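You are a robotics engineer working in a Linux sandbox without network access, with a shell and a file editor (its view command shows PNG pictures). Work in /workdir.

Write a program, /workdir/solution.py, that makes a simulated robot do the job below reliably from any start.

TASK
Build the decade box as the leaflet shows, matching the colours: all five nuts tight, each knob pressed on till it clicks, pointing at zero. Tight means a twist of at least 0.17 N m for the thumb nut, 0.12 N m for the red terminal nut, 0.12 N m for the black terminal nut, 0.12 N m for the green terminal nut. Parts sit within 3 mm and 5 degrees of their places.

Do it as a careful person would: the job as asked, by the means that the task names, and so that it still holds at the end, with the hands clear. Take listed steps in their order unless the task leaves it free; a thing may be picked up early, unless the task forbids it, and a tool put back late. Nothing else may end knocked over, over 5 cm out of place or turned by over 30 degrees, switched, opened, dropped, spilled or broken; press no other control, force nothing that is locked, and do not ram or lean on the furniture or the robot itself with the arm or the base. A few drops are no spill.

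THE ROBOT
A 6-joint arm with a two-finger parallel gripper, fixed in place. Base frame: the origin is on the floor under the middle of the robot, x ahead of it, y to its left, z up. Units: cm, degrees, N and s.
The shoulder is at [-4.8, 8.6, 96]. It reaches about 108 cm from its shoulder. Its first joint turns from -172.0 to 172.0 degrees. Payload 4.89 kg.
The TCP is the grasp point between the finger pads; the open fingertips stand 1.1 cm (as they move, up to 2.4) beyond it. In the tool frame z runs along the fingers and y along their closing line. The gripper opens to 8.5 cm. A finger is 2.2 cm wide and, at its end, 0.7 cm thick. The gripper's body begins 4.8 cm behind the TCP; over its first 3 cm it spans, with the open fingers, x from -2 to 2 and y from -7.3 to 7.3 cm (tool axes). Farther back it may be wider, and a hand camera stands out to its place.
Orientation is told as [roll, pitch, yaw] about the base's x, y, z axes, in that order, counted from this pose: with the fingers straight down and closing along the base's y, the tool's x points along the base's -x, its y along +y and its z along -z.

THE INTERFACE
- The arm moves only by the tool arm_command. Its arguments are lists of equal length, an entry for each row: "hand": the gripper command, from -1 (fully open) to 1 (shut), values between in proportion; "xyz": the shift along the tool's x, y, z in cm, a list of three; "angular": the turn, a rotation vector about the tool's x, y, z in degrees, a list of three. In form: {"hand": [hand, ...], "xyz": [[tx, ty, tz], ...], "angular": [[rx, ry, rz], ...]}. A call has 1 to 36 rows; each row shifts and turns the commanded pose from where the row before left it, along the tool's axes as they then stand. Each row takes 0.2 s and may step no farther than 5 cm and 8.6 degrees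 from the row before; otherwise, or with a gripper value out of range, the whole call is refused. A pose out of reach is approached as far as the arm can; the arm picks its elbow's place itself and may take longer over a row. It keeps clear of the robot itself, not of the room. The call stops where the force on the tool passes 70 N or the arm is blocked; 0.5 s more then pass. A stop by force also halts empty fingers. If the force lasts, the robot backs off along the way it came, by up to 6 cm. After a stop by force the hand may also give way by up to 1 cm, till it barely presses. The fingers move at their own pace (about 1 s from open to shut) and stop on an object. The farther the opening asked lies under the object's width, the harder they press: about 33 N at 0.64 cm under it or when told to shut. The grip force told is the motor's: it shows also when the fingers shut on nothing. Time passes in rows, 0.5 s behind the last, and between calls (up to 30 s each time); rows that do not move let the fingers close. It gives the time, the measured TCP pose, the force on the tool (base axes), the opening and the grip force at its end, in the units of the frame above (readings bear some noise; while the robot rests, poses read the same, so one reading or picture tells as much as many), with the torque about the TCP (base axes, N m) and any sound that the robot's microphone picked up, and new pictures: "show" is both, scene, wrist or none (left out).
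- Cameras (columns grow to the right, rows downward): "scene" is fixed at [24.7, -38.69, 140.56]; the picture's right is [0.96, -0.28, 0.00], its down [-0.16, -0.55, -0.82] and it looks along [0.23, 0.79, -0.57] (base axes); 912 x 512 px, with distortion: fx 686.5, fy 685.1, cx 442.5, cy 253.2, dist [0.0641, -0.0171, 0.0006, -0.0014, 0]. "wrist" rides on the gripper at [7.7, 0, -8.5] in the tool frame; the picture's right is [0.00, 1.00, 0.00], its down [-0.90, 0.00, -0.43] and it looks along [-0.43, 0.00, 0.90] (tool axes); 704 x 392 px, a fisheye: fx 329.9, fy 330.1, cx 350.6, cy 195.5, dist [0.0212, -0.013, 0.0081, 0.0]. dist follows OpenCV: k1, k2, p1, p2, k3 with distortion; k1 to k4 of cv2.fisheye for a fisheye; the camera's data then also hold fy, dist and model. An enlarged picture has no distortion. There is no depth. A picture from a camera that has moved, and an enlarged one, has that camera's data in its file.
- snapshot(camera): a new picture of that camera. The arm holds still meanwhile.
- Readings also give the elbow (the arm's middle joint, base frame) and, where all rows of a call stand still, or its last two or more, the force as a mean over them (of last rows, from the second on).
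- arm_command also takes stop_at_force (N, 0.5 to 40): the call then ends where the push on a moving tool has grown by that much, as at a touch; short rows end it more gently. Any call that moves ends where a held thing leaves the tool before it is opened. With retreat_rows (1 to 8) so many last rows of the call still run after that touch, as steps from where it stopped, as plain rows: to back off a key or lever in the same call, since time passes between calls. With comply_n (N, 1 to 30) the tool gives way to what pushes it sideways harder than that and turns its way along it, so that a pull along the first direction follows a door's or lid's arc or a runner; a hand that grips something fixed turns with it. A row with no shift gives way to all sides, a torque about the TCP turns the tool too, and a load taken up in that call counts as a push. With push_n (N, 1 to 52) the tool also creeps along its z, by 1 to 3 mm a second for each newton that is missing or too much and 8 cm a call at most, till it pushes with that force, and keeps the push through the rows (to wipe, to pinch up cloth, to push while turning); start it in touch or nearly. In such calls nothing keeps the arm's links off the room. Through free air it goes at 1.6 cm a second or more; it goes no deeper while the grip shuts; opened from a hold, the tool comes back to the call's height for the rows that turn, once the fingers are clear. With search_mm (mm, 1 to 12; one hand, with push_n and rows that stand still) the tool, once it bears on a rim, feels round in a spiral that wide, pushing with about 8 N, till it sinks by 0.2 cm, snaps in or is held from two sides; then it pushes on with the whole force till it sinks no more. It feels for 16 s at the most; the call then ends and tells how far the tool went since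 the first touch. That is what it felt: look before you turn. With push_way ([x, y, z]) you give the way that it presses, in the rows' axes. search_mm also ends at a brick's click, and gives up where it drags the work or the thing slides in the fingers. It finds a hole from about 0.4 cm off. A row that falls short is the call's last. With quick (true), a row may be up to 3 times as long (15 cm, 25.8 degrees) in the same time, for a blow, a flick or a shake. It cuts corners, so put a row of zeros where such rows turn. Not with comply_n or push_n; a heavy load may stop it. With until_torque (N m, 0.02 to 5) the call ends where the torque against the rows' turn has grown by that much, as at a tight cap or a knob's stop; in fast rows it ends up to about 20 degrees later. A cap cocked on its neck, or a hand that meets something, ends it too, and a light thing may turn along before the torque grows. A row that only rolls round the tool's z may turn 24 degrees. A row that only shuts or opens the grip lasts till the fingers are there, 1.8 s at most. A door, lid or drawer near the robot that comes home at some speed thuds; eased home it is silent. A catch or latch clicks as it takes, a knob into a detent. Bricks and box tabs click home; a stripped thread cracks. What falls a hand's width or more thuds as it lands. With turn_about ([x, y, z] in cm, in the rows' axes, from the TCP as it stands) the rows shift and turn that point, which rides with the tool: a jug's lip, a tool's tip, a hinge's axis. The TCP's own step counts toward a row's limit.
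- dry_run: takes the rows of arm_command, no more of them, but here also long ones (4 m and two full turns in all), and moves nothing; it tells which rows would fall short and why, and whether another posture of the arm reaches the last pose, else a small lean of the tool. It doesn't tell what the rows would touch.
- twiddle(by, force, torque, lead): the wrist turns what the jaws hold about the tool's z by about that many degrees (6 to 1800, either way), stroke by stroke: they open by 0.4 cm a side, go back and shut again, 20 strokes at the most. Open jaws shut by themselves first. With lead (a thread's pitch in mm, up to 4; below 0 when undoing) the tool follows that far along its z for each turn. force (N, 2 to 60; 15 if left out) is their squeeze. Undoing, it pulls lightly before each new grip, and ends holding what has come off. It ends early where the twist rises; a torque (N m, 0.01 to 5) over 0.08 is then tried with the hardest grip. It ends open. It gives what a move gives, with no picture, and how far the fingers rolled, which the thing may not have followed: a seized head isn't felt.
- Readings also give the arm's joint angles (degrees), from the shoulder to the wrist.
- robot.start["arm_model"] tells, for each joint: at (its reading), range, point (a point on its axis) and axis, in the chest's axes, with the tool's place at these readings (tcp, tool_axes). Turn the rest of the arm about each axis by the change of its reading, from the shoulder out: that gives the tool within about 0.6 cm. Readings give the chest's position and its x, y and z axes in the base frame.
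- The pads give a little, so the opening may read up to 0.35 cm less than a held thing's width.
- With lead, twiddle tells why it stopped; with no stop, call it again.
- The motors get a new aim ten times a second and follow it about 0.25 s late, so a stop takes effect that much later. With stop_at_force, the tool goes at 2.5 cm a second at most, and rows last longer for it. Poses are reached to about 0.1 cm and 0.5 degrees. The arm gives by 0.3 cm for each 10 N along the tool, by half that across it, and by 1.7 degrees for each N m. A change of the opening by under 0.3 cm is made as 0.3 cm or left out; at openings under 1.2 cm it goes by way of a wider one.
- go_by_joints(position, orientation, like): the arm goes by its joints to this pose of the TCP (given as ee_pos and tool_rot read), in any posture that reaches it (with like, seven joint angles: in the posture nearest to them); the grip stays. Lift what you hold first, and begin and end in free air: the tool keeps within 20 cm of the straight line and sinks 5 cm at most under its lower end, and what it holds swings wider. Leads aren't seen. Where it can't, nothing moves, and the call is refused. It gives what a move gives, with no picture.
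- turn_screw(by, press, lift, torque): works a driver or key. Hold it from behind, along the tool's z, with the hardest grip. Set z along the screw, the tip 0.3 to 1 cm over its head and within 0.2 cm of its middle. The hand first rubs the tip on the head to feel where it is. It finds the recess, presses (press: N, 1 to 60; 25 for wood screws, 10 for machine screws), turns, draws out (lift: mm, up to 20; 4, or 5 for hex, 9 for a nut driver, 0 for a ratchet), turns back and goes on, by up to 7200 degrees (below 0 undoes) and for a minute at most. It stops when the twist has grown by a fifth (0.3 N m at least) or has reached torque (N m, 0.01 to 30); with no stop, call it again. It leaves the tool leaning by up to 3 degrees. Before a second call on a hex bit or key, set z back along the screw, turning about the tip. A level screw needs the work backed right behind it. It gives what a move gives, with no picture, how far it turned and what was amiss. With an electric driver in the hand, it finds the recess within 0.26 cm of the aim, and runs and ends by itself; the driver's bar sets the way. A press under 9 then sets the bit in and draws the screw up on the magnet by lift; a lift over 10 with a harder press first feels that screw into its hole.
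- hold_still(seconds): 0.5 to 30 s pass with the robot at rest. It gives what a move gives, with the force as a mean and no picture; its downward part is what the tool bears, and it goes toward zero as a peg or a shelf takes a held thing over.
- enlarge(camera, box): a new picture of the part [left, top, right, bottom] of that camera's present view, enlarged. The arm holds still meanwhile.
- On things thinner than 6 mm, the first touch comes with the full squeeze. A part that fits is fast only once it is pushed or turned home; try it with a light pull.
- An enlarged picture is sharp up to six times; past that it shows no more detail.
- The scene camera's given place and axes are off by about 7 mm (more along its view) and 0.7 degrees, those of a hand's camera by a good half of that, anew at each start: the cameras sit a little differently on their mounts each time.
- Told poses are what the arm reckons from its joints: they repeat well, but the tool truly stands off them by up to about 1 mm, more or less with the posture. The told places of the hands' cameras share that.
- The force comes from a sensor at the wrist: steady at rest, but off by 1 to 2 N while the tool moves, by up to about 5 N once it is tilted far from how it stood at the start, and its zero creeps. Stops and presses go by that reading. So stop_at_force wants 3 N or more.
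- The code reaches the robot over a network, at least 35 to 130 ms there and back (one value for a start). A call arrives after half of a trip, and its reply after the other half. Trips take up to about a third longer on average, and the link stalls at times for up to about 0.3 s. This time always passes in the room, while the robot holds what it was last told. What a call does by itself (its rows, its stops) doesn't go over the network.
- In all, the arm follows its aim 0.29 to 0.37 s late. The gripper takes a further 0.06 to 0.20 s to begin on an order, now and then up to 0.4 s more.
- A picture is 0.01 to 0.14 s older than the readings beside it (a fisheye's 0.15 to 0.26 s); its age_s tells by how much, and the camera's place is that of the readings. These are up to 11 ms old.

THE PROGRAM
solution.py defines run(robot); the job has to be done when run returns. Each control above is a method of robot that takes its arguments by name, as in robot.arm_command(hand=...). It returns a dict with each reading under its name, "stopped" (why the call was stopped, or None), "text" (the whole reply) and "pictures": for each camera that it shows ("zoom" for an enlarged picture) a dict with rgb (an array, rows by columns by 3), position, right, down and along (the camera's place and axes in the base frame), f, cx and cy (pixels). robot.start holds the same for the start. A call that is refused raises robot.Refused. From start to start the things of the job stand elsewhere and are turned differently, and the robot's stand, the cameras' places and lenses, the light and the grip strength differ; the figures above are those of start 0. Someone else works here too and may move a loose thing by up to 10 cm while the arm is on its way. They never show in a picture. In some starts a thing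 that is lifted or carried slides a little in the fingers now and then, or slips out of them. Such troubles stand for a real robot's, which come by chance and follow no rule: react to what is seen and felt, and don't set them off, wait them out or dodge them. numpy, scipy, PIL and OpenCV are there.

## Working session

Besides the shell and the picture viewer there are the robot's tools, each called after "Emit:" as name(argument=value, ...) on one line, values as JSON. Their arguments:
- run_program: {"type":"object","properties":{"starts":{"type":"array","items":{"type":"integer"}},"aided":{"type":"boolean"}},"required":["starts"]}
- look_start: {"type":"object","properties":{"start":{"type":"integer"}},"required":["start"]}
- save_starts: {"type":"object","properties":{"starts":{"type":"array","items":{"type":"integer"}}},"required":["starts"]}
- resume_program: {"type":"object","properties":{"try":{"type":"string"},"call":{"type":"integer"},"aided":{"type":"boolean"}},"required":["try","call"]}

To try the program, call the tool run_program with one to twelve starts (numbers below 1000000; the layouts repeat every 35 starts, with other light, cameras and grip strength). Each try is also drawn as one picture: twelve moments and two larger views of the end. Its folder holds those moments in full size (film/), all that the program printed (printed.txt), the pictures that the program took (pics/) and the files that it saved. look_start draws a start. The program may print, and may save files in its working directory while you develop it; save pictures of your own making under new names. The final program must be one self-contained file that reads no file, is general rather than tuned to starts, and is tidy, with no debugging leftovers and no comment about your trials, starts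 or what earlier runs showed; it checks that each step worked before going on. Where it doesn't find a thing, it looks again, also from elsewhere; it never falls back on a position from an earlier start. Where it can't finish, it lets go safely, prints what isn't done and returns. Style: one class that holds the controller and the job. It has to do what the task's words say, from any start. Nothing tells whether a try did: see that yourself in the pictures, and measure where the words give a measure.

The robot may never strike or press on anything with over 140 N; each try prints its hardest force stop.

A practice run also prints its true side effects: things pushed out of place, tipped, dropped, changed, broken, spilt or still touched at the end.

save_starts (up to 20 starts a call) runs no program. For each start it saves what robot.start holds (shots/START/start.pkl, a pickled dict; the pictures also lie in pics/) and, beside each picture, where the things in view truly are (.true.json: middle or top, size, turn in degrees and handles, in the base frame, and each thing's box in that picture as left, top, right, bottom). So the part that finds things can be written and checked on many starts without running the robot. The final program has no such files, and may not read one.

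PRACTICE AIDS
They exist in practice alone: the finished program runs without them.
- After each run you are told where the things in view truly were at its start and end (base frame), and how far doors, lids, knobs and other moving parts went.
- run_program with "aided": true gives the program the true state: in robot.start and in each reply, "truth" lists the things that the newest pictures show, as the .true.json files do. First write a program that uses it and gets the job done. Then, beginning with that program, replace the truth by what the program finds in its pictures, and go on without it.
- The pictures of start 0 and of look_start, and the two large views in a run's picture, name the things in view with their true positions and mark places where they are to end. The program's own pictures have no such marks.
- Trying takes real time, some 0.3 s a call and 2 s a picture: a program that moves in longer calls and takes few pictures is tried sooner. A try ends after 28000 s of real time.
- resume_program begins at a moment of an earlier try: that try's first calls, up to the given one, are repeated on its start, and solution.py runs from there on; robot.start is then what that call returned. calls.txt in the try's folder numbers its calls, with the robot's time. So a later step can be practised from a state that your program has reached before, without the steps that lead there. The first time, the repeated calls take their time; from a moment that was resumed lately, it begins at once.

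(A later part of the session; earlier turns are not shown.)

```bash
            part.not_at.append(part.pose[:3, 3])
            raise RuntimeError(f"the {part.name} isn't where it was")
        part.pose = result.pose

    def measure_load(self):
        """Measures how the part lies in the fingers now."""
        part, guess = self.load, self.tool @ self.held
        view = self.zoom_on(part.shape, guess, 0.5)
        spacing, spin = (0.2, 3) if part is self.panel else (0.07, 8 * (part.kind == "knob"))
        steady = fit([view], part.shape, guess, (0.3, 0.3, 0, 0, 0, spin), (), (0.15, 0.08, 0.04), spacing)
        slid = fit([view], part.shape, guess, (1, 1, 1, 10, 10, 5 * part.keyed), (), (0.6, 0.3, 0.15, 0.08, 0.04), spacing)
        best = slid if slid.share > steady.share + (0 if part is self.panel else 0.12) else steady
        if best.share < 0.5:
            raise RuntimeError(f"the {part.name} has shifted in the fingers")
        self.held = inverse(self.tool) @ best.pose

    # ------------------------------------------------------------ picking up and putting down

    def grasp_on(self, part, yaw, tilt):
        """The tool's pose for a grip on a small part, leaning by `tilt` about the closing line."""
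        lean = np.sin(np.radians(tilt))
        tips = pose([0.8 * lean, 0, part.grip + 1.1 * abs(lean)], turn=(0, -tilt, 0))
        return pose(part.pose[:3, 3], yaw) @ tips @ FINGERS_DOWN @ pose([0, 0, -fingertip(part.width)])

    def seating(self, part, held):
        """The cheapest way to hold the part at its place in the case: (cost, the part's pose there)."""
        place = self.place_of(part, part.stops)
        options = [(np.inf, place)]
        for spin in [0] if part.keyed else range(0, 360, 30):
            tool = place @ pose(yaw=spin) @ inverse(held)
            if self.reaches(tool):
                turning = abs(self.posture(tool).roll - self.posture(self.aim).roll)
                options.append((self.crowding(tool, part.width + 0.7, part) + turning / 2000, place @ pose(yaw=spin)))
        return min(options, key=lambda option: option[0])

    def plan_grasp(self, part):
        """The best grip: upright and fit for seating the part if there is room, else leaning."""
        options = []
        if part is self.panel:
            grasps = [part.pose @ pose([x, 0.6, part.grip + fingertip(part.width)], yaw) @ FINGERS_DOWN
                      for x, _ in HANDLES for yaw in (90, -90)]
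        else:
            grasps = [self.grasp_on(part, yaw, tilt) for tilt in (0, -15, 15, -30, 30, -40, -50)
                      for yaw in range(0, 360, 15)]
        for tool in grasps:
            lean = tilt_of(tool @ FINGERS_DOWN)
            cost = (lean > 1) * (0.7 + lean / 200) + abs(self.posture(tool).roll - self.posture(self.aim).roll) / 2000
            if self.reaches(tool, 0.5) and all(cost < other for other, _ in options):
                cost += self.crowding(tool, part.width + 1.2, part)
                if part.keyed and lean < 1:
                    cost += min(self.seating(part, inverse(tool) @ part.pose)[0], 1.0 if part is not self.panel else np.inf)
                options.append((cost, tool))
        cost, tool = min(options, key=lambda option: option[0], default=(np.inf, None))
        if cost > 50:
            raise RuntimeError(f"the {part.name} is out of reach")
        return tool

    def pick(self, part):
        if part.pose is None:
            raise RuntimeError(f"the {part.name} wasn't found")
        self.hand = part.width + 1.2
        grasp = self.plan_grasp(part)
        for _ in range(3):
            self.travel(self.raised(grasp))
            self.measure_loose(part)
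            before, grasp = grasp, self.plan_grasp(part)
            if length(turn_of(inverse(before) @ grasp)) < 20:
                break
        else:
            self.travel(self.raised(grasp))
        above = shifted(grasp, (2.5 if part is self.panel else 1.6) * UP)
        if self.send(self.path(self.aim, self.raised(grasp)) + self.path(self.raised(grasp), above, 0.5), stop_at_force=6):
            raise RuntimeError(f"the hand met something on its way to the {part.name}")
        self.trim(0.8)
        if self.move(grasp, 0.3, stop_at_force=6):
            raise RuntimeError(f"the fingers met something beside the {part.name}")
        self.grip(0)
        if abs(self.opening - part.width) > 0.25:
            self.grip(part.width + 1.2)
            raise RuntimeError(f"the fingers didn't close on the {part.name}")
        self.load, self.held = part, inverse(self.tool) @ part.pose
        self.held[1, 3] *= part is self.panel
        self.rest, part.pose = part.pose if part is self.panel else self.rest, None

    def release(self):
        """Opens the fingers a little and lifts them clear."""
        width, self.load = self.opening, None
        self.grip(width + 0.7)
        self.move(self.raised(self.aim), 1.5, still=2)

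    def free_place(self):
        """A pose on bare bench for the held part, near by, with room for the hand and in easy reach."""
        here = self.tool @ self.held
        step = length(self.ground[1, 0] - self.ground[0, 0])
        room = np.minimum(step * ndimage.distance_transform_edt(self.bare), gaps(self.scene(), self.ground + 0.5 * UP, 6))
        away = length((self.ground - self.shoulder)[..., :2])
        score = 8 * np.minimum(room, 5) - length(self.ground - here[:3, 3]) * 0.5 + 100
        options = []
        for cell in peaks(score * (away > 42) * (away < 86), 9, 0)[:8]:
            for yaw in range(0, 360, 20):
                place = pose(self.ground[cell], yaw)
                tool = place @ inverse(self.held)
                if self.reaches(tool, 1):
                    turning = abs(self.posture(tool).roll - self.posture(self.aim).roll)
                    options.append((self.crowding(tool, self.load.width + 0.7, None) + turning / 2000 - score[cell] / 40, place))
        if not options:
            raise RuntimeError(f"there is no place for the {self.load.name}")
        return min(options, key=lambda option: option[0])[1]

    def put_down(self):
        """Stands the held part on the bench, or lays the panel back on its rest."""
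        part = self.load
        place = self.rest if part is self.panel else self.free_place()
        tool = place @ inverse(self.held)
        self.travel(self.raised(tool))
        self.move(shifted(tool, 1.5 * UP), 0.5, stop_at_force=6) or self.move(shifted(tool, -UP), 0.15, stop_at_force=3)
        part.pose = place
        self.release()

    # ------------------------------------------------------------ the steps

    def fetch(self, part):
        """Ends holding the part with upright fingers. One that needs a leaning grip is first stood nearer."""
        for _ in range(3):
            self.pick(part)
            if tilt_of(self.held @ FINGERS_DOWN) < 5 and self.seating(part, self.held)[0] < 1.2:
                return
            self.put_down()
        raise RuntimeError(f"no grip on the {part.name} lets it be put in its place")

    def lower_onto(self, part):
        """Lowers the held part onto its pin or into its seat, and checks by the depth that it went on."""
        spin = inverse(self.place_of(part, part.stops)) @ self.seating(part, self.held)[1]

        def tool_at(height, nudge=(0, 0)):
            return self.place_of(part, height) @ spin @ inverse(self.held) @ pose([*nudge, 0])

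        for _ in range(2):
            self.travel(self.raised(tool_at(part.meets, (0, 0) if part is self.panel else (-2, 0))))
            if part is not self.panel:
                self.measure_case()
            self.measure_load()
            self.move(self.raised(tool_at(part.meets)))
            for nudge in NUDGES:
                self.settle(tool_at(part.meets + 0.25, nudge))
                self.move(tool_at(part.stops - 0.4, nudge), 0.12, stop_at_force=3.5)
                foot = (inverse(self.case) @ self.tool @ self.held)[2, 3]
                if foot < part.stops + min(0.25, 0.45 * (part.meets - part.stops)):
                    return
        raise RuntimeError(f"the {part.name} wouldn't go onto its place")

    def run_down(self, part):
        """Spins the nut down its thread in long strokes, till it bears."""
        axis, self.load = self.tool @ self.held, None
        self.hand = part.width + 0.7
        tool = pose(axis[:3, 3], yaw_of(self.tool)) @ pose([0, 0, part.grip + fingertip(part.width)]) @ FINGERS_DOWN
        self.grip(self.hand)
        self.move(tool, 0.1, still=1)
        turned = 0.0
        while turned < 3000:
            self.trim(0.5 * (turned == 0))
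            back = -MOST_ROLL - self.posture(self.aim).roll
            sag = (self.tool - tool)[2, 3] + turned / 360 * PITCH - self.reply["ft_force"][2] / 29
            start = shifted(self.aim, -np.clip(0.7 * sag, -0.2, 0.2) * UP)
            rows = [start @ pose(yaw=back * i / 14) for i in range(15)]
            self.send([self.aim, *rows, rows[-1]], [self.hand] * 16 + [0])
            before = self.posture(self.tool).roll
            bears = self.send([self.aim @ pose(yaw=2 * MOST_ROLL * i / 14) for i in range(1, 15)], [0] * 14,
                              until_torque=0.08)
            turned += self.posture(self.tool).roll - before
            if abs(self.opening - part.width) > 0.25:
                part.placed = False
                raise RuntimeError(f"the {part.name} came off its thread")
            if bears:
                return

    def tighten(self, part):
        """Twists the nut till the wrist feels well over the torque that counts as tight."""
        for margin in (1.45, 1.3, 1.15, 1.1):
            self.note(self.robot.twiddle(by=360, force=15, torque=round(part.tight * margin, 3), lead=10 * PITCH))
            self.aim, self.hand = self.tool.copy(), self.opening
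            if "rose to the torque asked" in (self.reply["stopped"] or ""):
                return
        raise RuntimeError(f"the {part.name} didn't come tight")

    def press(self, part):
        """Presses the knob till it clicks: in the grip, and failing that with the shut fingers on its cap."""
        for depth in (1.1, 0.3):
            self.move(shifted(self.aim, -depth * UP), 0.1, still=2)
            if self.reply.get("heard"):
                self.move(shifted(self.tool, 0.05 * UP), 0.3)
                return
        self.move(shifted(self.tool, 0.05 * UP), 0.3)
        self.release()
        self.grip(0)
        cap = pose(self.place_of(part, part.home + 1.75 + fingertip(0))[:3, 3], yaw_of(self.aim)) @ FINGERS_DOWN
        self.move(shifted(cap, 0.5 * UP), 0.3)
        self.move(shifted(cap, -1.8 * UP), 0.1, stop_at_force=32)
        if not self.reply.get("heard"):
            raise RuntimeError(f"the {part.name} didn't click")

    def confirm(self, part):
        """Checks by eye that the part sits at its place."""
        self.measure_case()
        if part is not self.panel:
            place = self.place_of(part, part.home)
            result = fit([self.zoom_on(part.shape, place, 0.8)], part.shape, place,
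                         (0.3, 0.3, 0.3, 0, 0, 8 * part.keyed), self.scene(part))
            miss = inverse(place) @ result.pose
            if result.share < 0.4 or length(miss[:3, 3]) > 0.3 or abs(yaw_of(miss)) > 5:
                raise RuntimeError(f"the {part.name} isn't seen at its place")

    def install(self, part):
        if not part.placed:
            if part is self.panel:
                grasp = self.plan_grasp(part)
                self.travel(self.raised(self.place_of(part, part.home) @ inverse(part.pose) @ grasp))
                self.measure_case()
            self.fetch(part)
            self.lower_onto(part)
            part.placed = True
            if part.kind == "knob":
                self.press(part)
            elif part.kind.endswith("nut"):
                self.run_down(part)
                self.tighten(part)
            self.release()
        self.confirm(part)
        part.done = True

    def clear_hand(self):
        """Puts down what is held and lifts the hand clear."""
        if self.load:
            self.put_down()
        self.release()

    def build(self):
        try:
            self.find_panel()
            self.calibrate()
            self.survey()
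            for part in self.parts:
                for attempt in range(5):
                    try:
                        if attempt:
                            self.clear_hand()
                            self.survey(wide=attempt % 2 == 0)
                        self.install(part)
                        break
                    except (RuntimeError, self.robot.Refused) as trouble:
                        print(f"Trouble: {trouble}.")
                else:
                    break
        finally:
            self.clear_hand()
            self.move(self.raised(self.aim, 16))
        missing = [part.name for part in self.parts if not part.done]
        print("Not done: " + ", ".join(missing) + "." if missing else "The decade box is built.")


def run(robot):
    DecadeBoxBuilder(robot).build()
EOF
cat > dev/debug.py <<'EOF'


# ---- development wrapper
import pickle, time
np.set_printoptions(precision=3, suppress=True, linewidth=190)
_LOG = []; _S = SimpleNamespace(b=None, truth=None, tag='')
def _state(b):
    return dict(tool=b.tool, opening=b.opening, mount=b.mount, case=b.case, held=b.held, load=b.load and b.load.name, bench=b.bench, time=b.reply['time'], play=b.play,
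                parts=[(p.name, p.pose, p.placed) for p in b.parts])
def _true(*names):
    for t in _S.truth or []:
        if all(n in t['name'] for n in names): print('      TRUE', t['name'], t['centre'], t['yaw'], t['tilt'], t['foot_top_z'])
class _Robot:
    def __init__(s, robot): s._r = robot; s.start = robot.start; s.Refused = robot.Refused; s.n = 0
    def __getattr__(s, name):
        def call(**k):
            r = getattr(s._r, name)(**k); s.n += 1
            if r.get('truth'): _S.truth = r['truth']
            if 'ee_pos' in r and (r['stopped'] or r.get('heard') or name != 'arm_command'):
                print('    #%d' % s.n, name, 't', r['time'], r['ee_pos'], r['tool_rot'], 'F', r['ft_force'], 'Tz', r['torque'][2], 'w', r['gripper_width'], 'g', r['grip_force'], r.get('heard', ''), r.get('fingers rolled', ''), (r['stopped'] or '')[:150].replace("; the commanded pose now lies on the row's line, as far along as the tool got", ''))
            return r
        return call
_fit = fit
def fit(views, shape, guess, slack, *a, **k):
    r = _fit(views, shape, guess, slack, *a, **k)
    if _S.tag.startswith(('measure', 'confirm')):
        d = inverse(guess) @ r.pose; print('      fit', _S.tag, len(_LOG) - 1, d[:3, 3], turn_of(d).round(2), 'share %.2f' % r.share, sum(len(e.local) for e in r.edges))
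    return r
def _wrap(name):
    f = getattr(DecadeBoxBuilder, name)
    def g(b, *a, **k):
        old, _S.tag = _S.tag, name; part = a[0] if a and hasattr(a[0], 'kind') else None; t0 = time.time()
        if name in ('install', 'pick', 'lower_onto', 'put_down', 'survey', 'run_down', 'press'): print(' ' * (name != 'install') * 2 + name, part.name if part else '', 't', b.reply['time'], '#%d' % b.robot.n, flush=True)
        try: r = f(b, *a, **k)
        finally: _S.tag = old
        if name == 'calibrate': print('mount', b.mount[:3, 3], turn_of(b.mount), 'bench', b.bench)
        if name == 'survey': print('   case', b.case[:3, 3], yaw_of(b.case), [(p.name, None if p.pose is None else p.pose[:2, 3].round(1).tolist()) for p in b.parts if not p.placed])
        if name == 'plan_grasp': print('    grasp', r[:3, 3], 'yaw %.0f lean %.0f' % (yaw_of(r), tilt_of(r @ FINGERS_DOWN)), 'crowd %.2f' % b.crowding(r, part.width + 1.2, part), 'stretch %.1f roll %.0f' % (b.posture(r).stretch, b.posture(r).roll), '%.1fs' % (time.time() - t0))
        if name == 'pick': print('    held', b.held[:3, 3], 'w', b.opening, 'g', b.reply['grip_force'])
        if name == 'settle': m = inverse(a[0] @ b.held) @ b.tool @ b.held; print('    settled', m[:3, 3], turn_of(m).round(2), 't', b.reply['time'])
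        if name == 'lower_onto': print('    foot', (inverse(b.place_of(part, 0)) @ b.tool @ b.held)[:3, 3])
        if name in ('measure_loose', 'confirm') and part is not b.panel: _true(*part.name.replace('brass', '').split())
        if name == 'measure_load': _true(*b.load.name.replace('brass', '').replace('white', '').split()); print('      think', apply(b.tool @ b.held, bounds(b.load.shape)[0]), 'yaw %.1f tilt %.1f' % (yaw_of(b.tool @ b.held), tilt_of(b.tool @ b.held)))
        return r
    setattr(DecadeBoxBuilder, name, g)
for _n in ('install', 'pick', 'lower_onto', 'put_down', 'survey', 'run_down', 'press', 'calibrate', 'plan_grasp', 'settle', 'measure_loose', 'measure_load', 'measure_case', 'confirm', 'find_panel'):
    _wrap(_n)
_view_of = DecadeBoxBuilder.view_of
def _logged(b, picture):
    q = dict(picture); q['rgb'] = cv2.imencode('.png', picture['rgb'])[1]; _LOG.append((_S.tag, q, _state(b), _S.truth)); return _view_of(b, picture)
DecadeBoxBuilder.view_of = _logged
def run(robot):
    b = DecadeBoxBuilder(_Robot(robot))
    b.parts = b.parts if LIMIT is None else b.parts
    if LIMIT is not None:
        inner = b.install
        def limited(part):
            if b.parts.index(part) >= LIMIT: raise KeyboardInterrupt
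            inner(part)
        b.install = limited
    try: b.build()
    except KeyboardInterrupt: print('limit reached')
    finally: pickle.dump(_LOG, open('log.pkl', 'wb'))
EOF
cat > dev/mk.sh <<'EOF'
#!/bin/sh
cd /workdir; dev/build.sh; cat dev/lib.py dev/debug.py > solution.py; echo "LIMIT = ${1:-None}" >> solution.py; python3 -c "import ast;ast.parse(open('solution.py').read())"
EOF
chmod +x dev/mk.sh; dev/mk.sh 5; sed -i "s/b.parts.index(part) >= LIMIT/[p is part for p in b.parts].index(True) >= LIMIT/" dev/debug.py; dev/mk.sh 5
cat > dev/t3.py <<'EOF'
# kinematic stand-in robot that replays the survey pictures; checks rows and planning
import sys,pickle
sys.path.insert(0,'/workdir'); sys.path.insert(0,'/workdir/dev')
from lib import *
import time
np.set_printoptions(precision=2,suppress=True,linewidth=170)
def tool_of(r):
    R=np.eye(4); R[:3,:3]=Rotation.from_euler('xyz',r['tool_rot'],degrees=True).as_matrix(); return shifted(R@FINGERS_DOWN,r['ee_pos'])
class Fake:
    Refused=KeyError
    def __init__(s,k): s.start=pickle.load(open(f'shots/{k}/start.pkl','rb')); s.T=tool_of(s.start); s.t=0; s.w=8.5; s.worst=[0,0]
    def arm_command(s,hand,xyz,angular,**o):
        assert len(hand)==len(xyz)<=36
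        for h,x,a in zip(hand,xyz,angular):
            pure=length(x)<1e-4 and length(a[:2])<1e-4
            assert length(x)<=5 and length(a)<=(24 if pure else 8.6),(x,a)
            s.T=s.T@pose(x,turn=a); s.t+=0.2; p=s.b.posture(s.T); s.worst=[max(s.worst[0],p.stretch),max(s.worst[1],abs(p.roll))]
        s.t+=0.5; s.w=max((1-hand[-1])*4.25,s.width if hand[-1]==1 else 0)
        return dict(stopped=None,time=s.t,ee_pos=s.T[:3,3],tool_rot=Rotation.from_matrix((s.T@FINGERS_DOWN)[:3,:3]).as_euler('xyz',degrees=True),gripper_width=s.w,ft_force=[0,0,0],heard='snap')
for k in sys.argv[1:]:
    L=pickle.load(open(f'runs/016_start{k}/log.pkl','rb')); r=Fake(k); b=DecadeBoxBuilder(r); r.b=b
    V=[make_view(p,np.eye(4),[(finger_shape(x['gripper_width']),tool_of(x))]) for tag,p,x,t in L]
    b.panel.pose=find_plate(V[1:2],panel_shape(),np.array([*L[1][2]['ee_pos'][:2],75.4]),0.2,'light')
    it=iter(V[8:]); b.zoom=lambda p: next(it); b.calibrate()
    for v in V: v.frame=v.told@b.mount
    it=iter(V[2:8]); b.look_from=lambda *a: next(it); t0=time.time(); b.survey(); print('survey',time.time()-t0,'t',r.t)
    for n in('measure_case','measure_load','measure_loose','confirm','tighten'): setattr(b,n,lambda *a:None)
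    pg=b.plan_grasp
    def plan(part):
        t0=time.time(); g=pg(part); plan.last='[yaw %.0f lean %.0f crowd %.2f %.1fs]'%(yaw_of(g),tilt_of(g@FINGERS_DOWN),b.crowding(g,part.width+1.2,part),time.time()-t0)
        if plan.last[:20] not in plan.all: plan.all+=plan.last
        return g
    b.plan_grasp=plan
    for p in b.parts:
        r.width=p.width; t=r.t; plan.all=''; at=None if p.pose is None else p.pose[:2,3]; t0=time.time()
        try: b.install(p)
        except RuntimeError as e: print('  TROUBLE',e); b.load=None
        print(' ',p.name,at,plan.all,'%.0f s'%(r.t-t),'cpu %.1f'%(time.time()-t0))
    print('worst',r.worst,r.t)
EOF
python3 dev/t3.py 4
```

```text
survey 17.00747036933899 t 11.599999999999994
  red deck [79.96 66.92] [yaw 180 lean 30 crowd 0.00 0.0s][yaw 90 lean 0 crowd 0.00 0.1s] 42 s cpu 0.6
  yellow deck [54.79 68.18] [yaw 105 lean 0 crowd 0.00 0.1s] 19 s cpu 0.3
  TROUBLE the green deck is out of reach
  green deck [80.43 75.61]  0 s cpu 0.0
  blue deck [53.23 75.3 ] [yaw 180 lean 0 crowd 0.00 0.1s] 20 s cpu 0.3
  white panel [53.26 50.4 ] [yaw 178 lean 0 crowd 0.00 0.0s] 23 s cpu 0.2
  brass thumb nut [69.32 33.83] [yaw 165 lean 0 crowd 0.00 0.1s] 93 s cpu 0.3
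  TROUBLE no grip on the brass thumb nut lets it be put in its place
  brass thumb nut [81.56 41.17] [yaw -0 lean 15 crowd 0.00 0.1s] 60 s cpu 1.5
  red collar [60.27 29.42] [yaw -0 lean 0 crowd 0.00 0.0s] 22 s cpu 0.2
  black collar [75.63 25.91] [yaw -0 lean 0 crowd 0.00 0.0s] 22 s cpu 0.2
  green collar [79.56 21.75] [yaw -0 lean 0 crowd 0.00 0.0s] 22 s cpu 0.2
  red terminal nut [50.04 31.73] [yaw 15 lean 0 crowd 0.00 0.0s] 92 s cpu 0.2
  black terminal nut [64.07 38.4 ] [yaw -120 lean 0 crowd 0.00 0.0s] 91 s cpu 0.2
  green terminal nut [54.51 31.23] [yaw -135 lean 0 crowd 0.00 0.0s] 92 s cpu 0.2
  red knob [60.94 74.25] [yaw -105 lean 15 crowd 0.00 0.0s][yaw 60 lean 0 crowd 0.00 0.1s][yaw 90 lean 0 crowd 0.00 0.1s] 49 s cpu 0.9
  yellow knob [71.78 70.94] [yaw -105 lean 15 crowd 0.00 0.0s][yaw -105 lean 0 crowd 0.00 0.1s] 45 s cpu 0.7
  green knob [43.78 73.1 ] [yaw -90 lean 0 crowd 0.00 0.1s] 26 s cpu 0.4
  blue knob [67.47 82.22] [yaw -165 lean 50 crowd 5.02 0.0s][yaw 180 lean 0 crowd 0.00 0.1s] 51 s cpu 0.7
worst [np.float64(80.85904028226084), np.float64(162.000063218732)] 781.7000000000318
```

```bash
cd /workdir && ls && ls dev src runs && wc -l src/*.py dev/debug.py dev/t3.py
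```

```text
dev
pics
runs
shots
solution.py
src
start0
view
dev:
base.py
build.sh
cal1.py
ctl0.py
debug.py
dims.py
e1.py
e10.py
e11.py
e12.py
e2.py
e3.py
e4.py
e5.py
e6.py
e7.py
e8.py
e9.py
he0.npy
lab.py
lg.py
lib.py
meas.py
mk.sh
mont.py
rect.py
t1.py
t2.py
t3.py
tools.py
tri.py
vis0.py
vision.py

runs:
001_start0
003_start0
004_start0
005_start0
006_start0
007_start0
008_start0
009_start0
010_start0
011_start0
012_start0
013_start0
014_start0
015_start0
016_start1
016_start2
016_start3
016_start4

src:
a_geometry.py
b_models.py
c_pictures.py
d_finding.py
e_builder.py
   84 src/a_geometry.py
  215 src/b_models.py
  164 src/c_pictures.py
  155 src/d_finding.py
  545 src/e_builder.py
   63 dev/debug.py
   39 dev/t3.py
 1265 total
```

```bash
cd /workdir && cat src/a_geometry.py src/b_models.py
```

```text
"""Builds the decade box: switch decks, dial panel, thumb nuts, collars, terminal nuts, knobs.

Units are cm, degrees and N. A pose is a 4 x 4 matrix in the base frame. Things are modelled as
stacks of cylinders and boxes, and are found by matching those models to the wrist pictures.
A step that goes wrong raises RuntimeError; the robot then looks round afresh and tries it again.
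"""
from types import SimpleNamespace

import cv2
import numpy as np
from scipy import ndimage
from scipy.optimize import least_squares, linear_sum_assignment
from scipy.spatial.transform import Rotation

# ---------------------------------------------------------------- geometry

UP = np.array([0.0, 0.0, 1.0])
FINGERS_DOWN = np.diag([-1.0, 1.0, -1.0, 1.0])


def pose(xyz=(0, 0, 0), yaw=0.0, turn=(0, 0, 0)):
    """The pose at xyz, turned by the rotation vector `turn` and then by yaw about z."""
    out = np.eye(4)
    out[:3, :3] = (Rotation.from_euler("z", yaw, degrees=True)
                   * Rotation.from_rotvec(turn, degrees=True)).as_matrix()
    out[:3, 3] = xyz
    return out


def shifted(frame, shift):
    out = frame.copy()
    out[:3, 3] += shift
    return out


def apply(frame, points):
    return np.asarray(points, float) @ frame[:3, :3].T + frame[:3, 3]


def inverse(frame):
    return np.linalg.inv(frame)


def turn_of(frame):
    return Rotation.from_matrix(frame[:3, :3]).as_rotvec(degrees=True)


def yaw_of(frame):
    return np.degrees(np.arctan2(-frame[0, 1], frame[1, 1]))


def tilt_of(frame):
    return np.degrees(np.arccos(np.clip(frame[2, 2], -1, 1)))


def wrap(angle):
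    return (angle + 180) % 360 - 180


def heading(angle):
    return np.array([np.cos(np.radians(angle)), np.sin(np.radians(angle)), 0.0])


def bearing_of(vector):
    return np.degrees(np.arctan2(vector[1], vector[0]))


def length(vector):
    return np.linalg.norm(vector, axis=-1)


def grid(half_x, half_y, step):
    """Level offsets that fill a rectangle about the origin, as an array of rows by columns by 3."""
    xs, ys = (step * np.arange(-round(h / step), round(h / step) + 1) for h in (half_x, half_y))
    x, y = np.meshgrid(xs, ys, indexing="ij")
    return np.stack([x, y, 0 * x], axis=-1)


def peaks(score, spacing, least):
    """The indices of the local maxima of a map, the highest first."""
    cells = np.argwhere((score == ndimage.maximum_filter(score, spacing)) & (score > least))
    return [tuple(cell) for cell in cells[np.argsort(-score[tuple(cells.T)])]]


# ---------------------------------------------------------------- models of the things

PAINTS = {"red": (175, 40, 35), "yellow": (200, 160, 30), "green": (35, 135, 65),
          "blue": (35, 70, 180), "brass": (170, 125, 25), "black": (48, 46, 46),
          "hole": (8, 8, 8), "white": (215, 212, 200), "metal": (130, 130, 130),
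          "board": (45, 105, 60), "steel": (55, 68, 82), "bench": (112, 134, 145),
          "hand": (25, 25, 25)}
PAINT_NAMES = list(PAINTS)
PAINT_LOGS = np.log(np.array(list(PAINTS.values())) + 25.0)

DIALS = {"red": (-6.9, 2.2), "yellow": (-2.3, 2.2), "green": (2.3, 2.2), "blue": (6.9, 2.2)}
POSTS = {"red": (-4.2, -3.2), "black": (0.0, -3.2), "green": (4.2, -3.2)}
STUDS = [(-9.1, -3.6), (9.1, -3.6)]
HANDLES = [(-10.1, 2.2), (10.1, 2.2)]
BOARD_TOP, SEAT_TOP, RIM, PANEL_TOP, STUD_TOP, SHAFT_TOP, POST_TOP = 0.7, 1.2, 4.4, 4.6, 5.6, 6.0, 6.7
PANEL_REST, HANDLE_TOP, PITCH = 1.4, 2.8, 0.08

# For each kind: its width in the grip, the fingertips' height over its foot, and the height of its foot
# in the case where it meets its pin or seat, where it stops when lowered lightly, and where it is home.
KINDS = {"deck": dict(width=2.18, grip=2.4, meets=SEAT_TOP, stops=BOARD_TOP, home=BOARD_TOP),
         "panel": dict(width=0.6, grip=0.45, meets=POST_TOP, stops=RIM, home=RIM),
         "thumb nut": dict(width=2.38, grip=0.65, meets=STUD_TOP, stops=5.1, home=PANEL_TOP, tight=0.17),
         "collar": dict(width=1.87, grip=0.3, meets=POST_TOP, stops=PANEL_TOP, home=PANEL_TOP),
         "terminal nut": dict(width=1.79, grip=0.7, meets=POST_TOP, stops=6.3, home=5.8, tight=0.12),
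         "knob": dict(width=2.5, grip=0.5, meets=SHAFT_TOP, stops=4.88, home=4.78)}


def disc(paint, radius, bottom, top, at=(0, 0)):
    return SimpleNamespace(round=True, paint=PAINT_NAMES.index(paint),
                           middle=np.array([*at, (bottom + top) / 2]),
                           half=np.array([radius, radius, (top - bottom) / 2]))


def block(paint, half, bottom, top, at=(0, 0)):
    return SimpleNamespace(round=False, paint=PAINT_NAMES.index(paint),
                           middle=np.array([*at, (bottom + top) / 2]),
                           half=np.array([*half, (top - bottom) / 2]))


def part_shape(kind, colour):
    """A part that stands on its foot. A deck's key lies along -y, a knob points along +y."""
    if kind == "panel":
        return panel_shape()
    if kind == "deck":
        return [block(colour, (1.485, 1.485), 0.06, 0.7), block(colour, (0.48, 0.36), 0.06, 0.68, (0, -1.83)),
                disc(colour, 1.25, 0.7, 2.0), disc("white", 1.44, 2.0, 2.22),
                disc("metal", 1.08, 2.22, 3.44), disc(colour, 0.893, 3.44, 3.46),
                disc("metal", 0.297, 3.46, 5.25)]
    if kind == "knob":
        return [disc(colour, 1.385, 0.02, 0.25), disc(colour, 1.225, 0.25, 1.7), disc("black", 0.99, 1.72, 1.75),
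                block("white", (0.09, 0.6), 1.76, 1.79, (0, 0.68)),
                block("metal", (0.085, 0.06), 0.25, 1.76, (0, 1.22)), disc("hole", 0.32, 0, 0.02)]
    foot, radius, top = {"collar": (0.02, 0.935, 1.2), "terminal nut": (0.32, 0.885, 2.08),
                         "thumb nut": (0.6, 1.175, 1.61)}[kind]
    stem = [] if kind == "collar" else [disc("brass", 0.65, 0.02, foot)]
    return stem + [disc(colour, radius, foot, top), disc("hole", 0.278, 0, top + 0.02)]


def make_part(kind, colour, seat):
    """A part of the job; `seat` is its place in the case's frame."""
    return SimpleNamespace(kind=kind, name=f"{colour} {kind}", seat=seat, shape=part_shape(kind, colour),
                           look={"brass": "yellow", "black": "dark"}.get(colour, colour),
                           keyed=kind in ("deck", "panel", "knob"), pose=None, not_at=[],
                           placed=False, done=False, **KINDS[kind])


def list_parts():
    """The parts in the leaflet's order."""
    return [*(make_part("deck", colour, at) for colour, at in DIALS.items()),
            make_part("panel", "white", (0, 0)),
            *(make_part("thumb nut", "brass", at) for at in STUDS),
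            *(make_part(kind, colour, at) for kind in ("collar", "terminal nut") for colour, at in POSTS.items()),
            *(make_part("knob", colour, at) for colour, at in DIALS.items())]


def case_shape():
    shape = [block("steel", (11, 0.12), 0, RIM, (0, y)) for y in (-5.48, 5.48)]
    shape += [block("steel", (0.12, 5.6), 0, RIM, (x, 0)) for x in (-10.88, 10.88)]
    shape += [block("board", (10.76, 5.36), 0, BOARD_TOP)]
    for colour, (x, y) in DIALS.items():
        shape += [block(colour, (1.85, 0.15), BOARD_TOP, SEAT_TOP, (x, y + 1.7))]
        for side in (-1, 1):
            shape += [block(colour, (0.15, 1.85), BOARD_TOP, SEAT_TOP, (x + 1.7 * side, y)),
                      block(colour, (0.5, 0.15), BOARD_TOP, SEAT_TOP, (x + 1.07 * side, y - 1.7))]
    for at in POSTS.values():
        shape += [disc("metal", 0.6, BOARD_TOP, RIM - 0.01, at), disc("white", 0.6, RIM - 0.01, RIM, at),
                  disc("brass", 0.24, RIM, POST_TOP - 0.1, at)]
    for at in STUDS:
        shape += [disc("metal", 0.5, BOARD_TOP, RIM, at), disc("metal", 0.24, RIM, STUD_TOP - 0.1, at)]
    return shape


def panel_shape():
    shape = [block("white", (11, 5.6), 0, 0.2)]
    for colour, (x, y) in DIALS.items():
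        shape += [disc("hole", 0.41, 0.2, 0.202, (x, y)), block(colour, (1.59, 0.35), 0.2, 0.202, (x, -0.42))]
    shape += [disc("hole", 0.35, 0.2, 0.202, at) for at in [*POSTS.values(), *STUDS]]
    for x, y in HANDLES:
        shape += [block("metal", (0.3, 2.5), HANDLE_TOP - 0.8, HANDLE_TOP, (x, y))]
        shape += [block("metal", (0.3, 0.3), 0.2, HANDLE_TOP - 0.8, (x, y + dy)) for dy in (-2.2, 2.2)]
    return shape


def fingertip(opening):
    """How far the fingertips stand beyond the TCP."""
    return np.interp(opening, [0, 2, 3.2, 4.5, 6.5, 8.5], [2.4, 2.43, 2.35, 2.19, 1.8, 1.1])


def finger_shape(opening):
    """What the fingers hide from the wrist camera, in the tool frame."""
    tip, shape = fingertip(opening), []
    for side in (-1, 1):
        shape += [block("hand", (1.2, 0.45), tip - 3.8, tip + 0.1, (0, side * (opening / 2 + 0.42))),
                  block("hand", (1.0, 0.75), tip - 3.8, tip - 0.2, (0, side * (opening / 2 + 0.9))),
                  block("hand", (2.1, 2.2), -9, tip - 3.2, (0, side * (opening / 2 + 2.2)))]
    return shape


def hand_points(opening):
    """Points that fill the hand and its camera, in the tool frame."""
    tip, face = fingertip(opening), opening / 2
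    solids = [block("hand", (2, 6.5), -10, tip - 6), disc("hand", 3.9, -28, -7),
              block("hand", (2, 1.4), -11, -6.8, (7.9, 0)), block("hand", (1.5, 1.5), -13, -9, (-4.5, 0))]
    for side in (-1, 1):
        solids += [block("hand", (1.1, 0.375), tip - 3.8, tip, (0, side * (face + 0.375))),
                   block("hand", (0.8, 0.3), tip - 3.8, tip - 0.7, (0, side * (face + 1.05))),
                   block("hand", (1.9, 1.65), tip - 6, tip - 3.9, (0, side * (face + 1.65)))]
    return fill(solids)


def fill(shape):
    """A few points in each solid of a shape, its corners or rim among them."""
    points = []
    for solid in shape:
        axes = [np.linspace(-1, 1, 2 + int(np.sqrt(4 * half))) for half in solid.half]
        unit = np.stack(np.meshgrid(*axes), axis=-1).reshape(-1, 3)
        if solid.round:
            unit[:, :2] /= np.maximum(length(unit[:, :2]), 1)[:, None]
        points.append(solid.middle + unit * solid.half)
    return np.concatenate(points)


def bounds(shape):
    """The middle of a shape and the radius of a ball that holds it."""
    low = np.min([solid.middle - solid.half for solid in shape], axis=0)
    high = np.max([solid.middle + solid.half for solid in shape], axis=0)
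    return (low + high) / 2, length(high - low) / 2


def gaps(scene, points, most=3.0):
    """How far each point is from the nearest solid in a list of (shape, pose); below zero inside."""
    gap = np.full(points.shape[:-1], most)
    for shape, frame in scene:
        middle, radius = bounds(shape)
        near = length(points - apply(frame, middle)) < radius + most
        local, least = apply(inverse(frame), points[near]), gap[near]
        for solid in shape if near.any() else []:
            beyond = abs(local - solid.middle) - solid.half
            if solid.round:
                beyond[:, 0], beyond[:, 1] = length((local - solid.middle)[:, :2]) - solid.half[0], -np.inf
            least = np.minimum(least, length(np.maximum(beyond, 0)) + np.minimum(beyond.max(axis=1), 0))
        gap[near] = least
    return gap


def cast(scene, origin, rays, shrink=0.0):
    """For each ray: the paint of what it meets first in a list of (shape, pose), and how far off."""
    paint, depth = np.full(len(rays), PAINT_NAMES.index("bench")), np.full(len(rays), np.inf)
    for shape, frame in scene:
        start, way = apply(inverse(frame), origin), rays @ frame[:3, :3] + 1e-12
        for solid in shape:
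            offset, half = start - solid.middle, np.maximum(solid.half - shrink, 0)
            slabs = (-half - offset) / way, (half - offset) / way
            near, far = np.minimum(*slabs).max(axis=1), np.maximum(*slabs).min(axis=1)
            if solid.round:
                a, b = (way[:, :2] ** 2).sum(axis=1), way[:, :2] @ offset[:2]
                gap = b * b - a * (offset[:2] @ offset[:2] - half[0] ** 2)
                root = np.sqrt(np.maximum(gap, 0))
                near, far = np.maximum(near, (-b - root) / a), np.minimum(far, (-b + root) / a)
            hit = (near < far) & (near > 0) & (near < depth)
            paint[hit], depth[hit] = solid.paint, near[hit]
    return paint, depth


def outline(shape, eye, spacing):
    """Points on the edges of a shape as seen from `eye`, and the edges' directions there."""
    points, tangents = [], []

    def add_line(a, b):
        count = int(length(b - a) / spacing)
        points.extend(a + (b - a) * (i + 0.5) / count for i in range(count))
        tangents.extend([(b - a) / max(length(b - a), 1e-9)] * count)

    for solid in shape:
        middle, half = solid.middle, solid.half
        levels = [half[2] * UP, -half[2] * UP] if half[2] > 0.02 else [half[2] * UP]
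        if solid.round:
            angles = np.linspace(0, 2 * np.pi, max(32, int(6.3 * half[0] / spacing)), endpoint=False)
            ring = np.stack([np.cos(angles), np.sin(angles), 0 * angles], axis=1)
            for level in levels:
                points.extend(middle + level + half[0] * ring)
                tangents.extend(np.cross(UP, ring))
            to_eye = (eye - middle)[:2]
            spread = np.degrees(np.arccos(min(1, half[0] / max(length(to_eye), 1e-9))))
            for side in (-1, 1):
                flank = middle + half[0] * heading(bearing_of(to_eye) + side * spread)
                add_line(flank - half[2] * UP, flank + half[2] * UP)
        else:
            corners = [middle + half * signs for signs in ((1, 1, 0), (-1, 1, 0), (-1, -1, 0), (1, -1, 0))]
            for level in levels:
                for i in range(4):
                    add_line(corners[i - 1] + level, corners[i] + level)
    return np.array(points), np.array(tangents)
```

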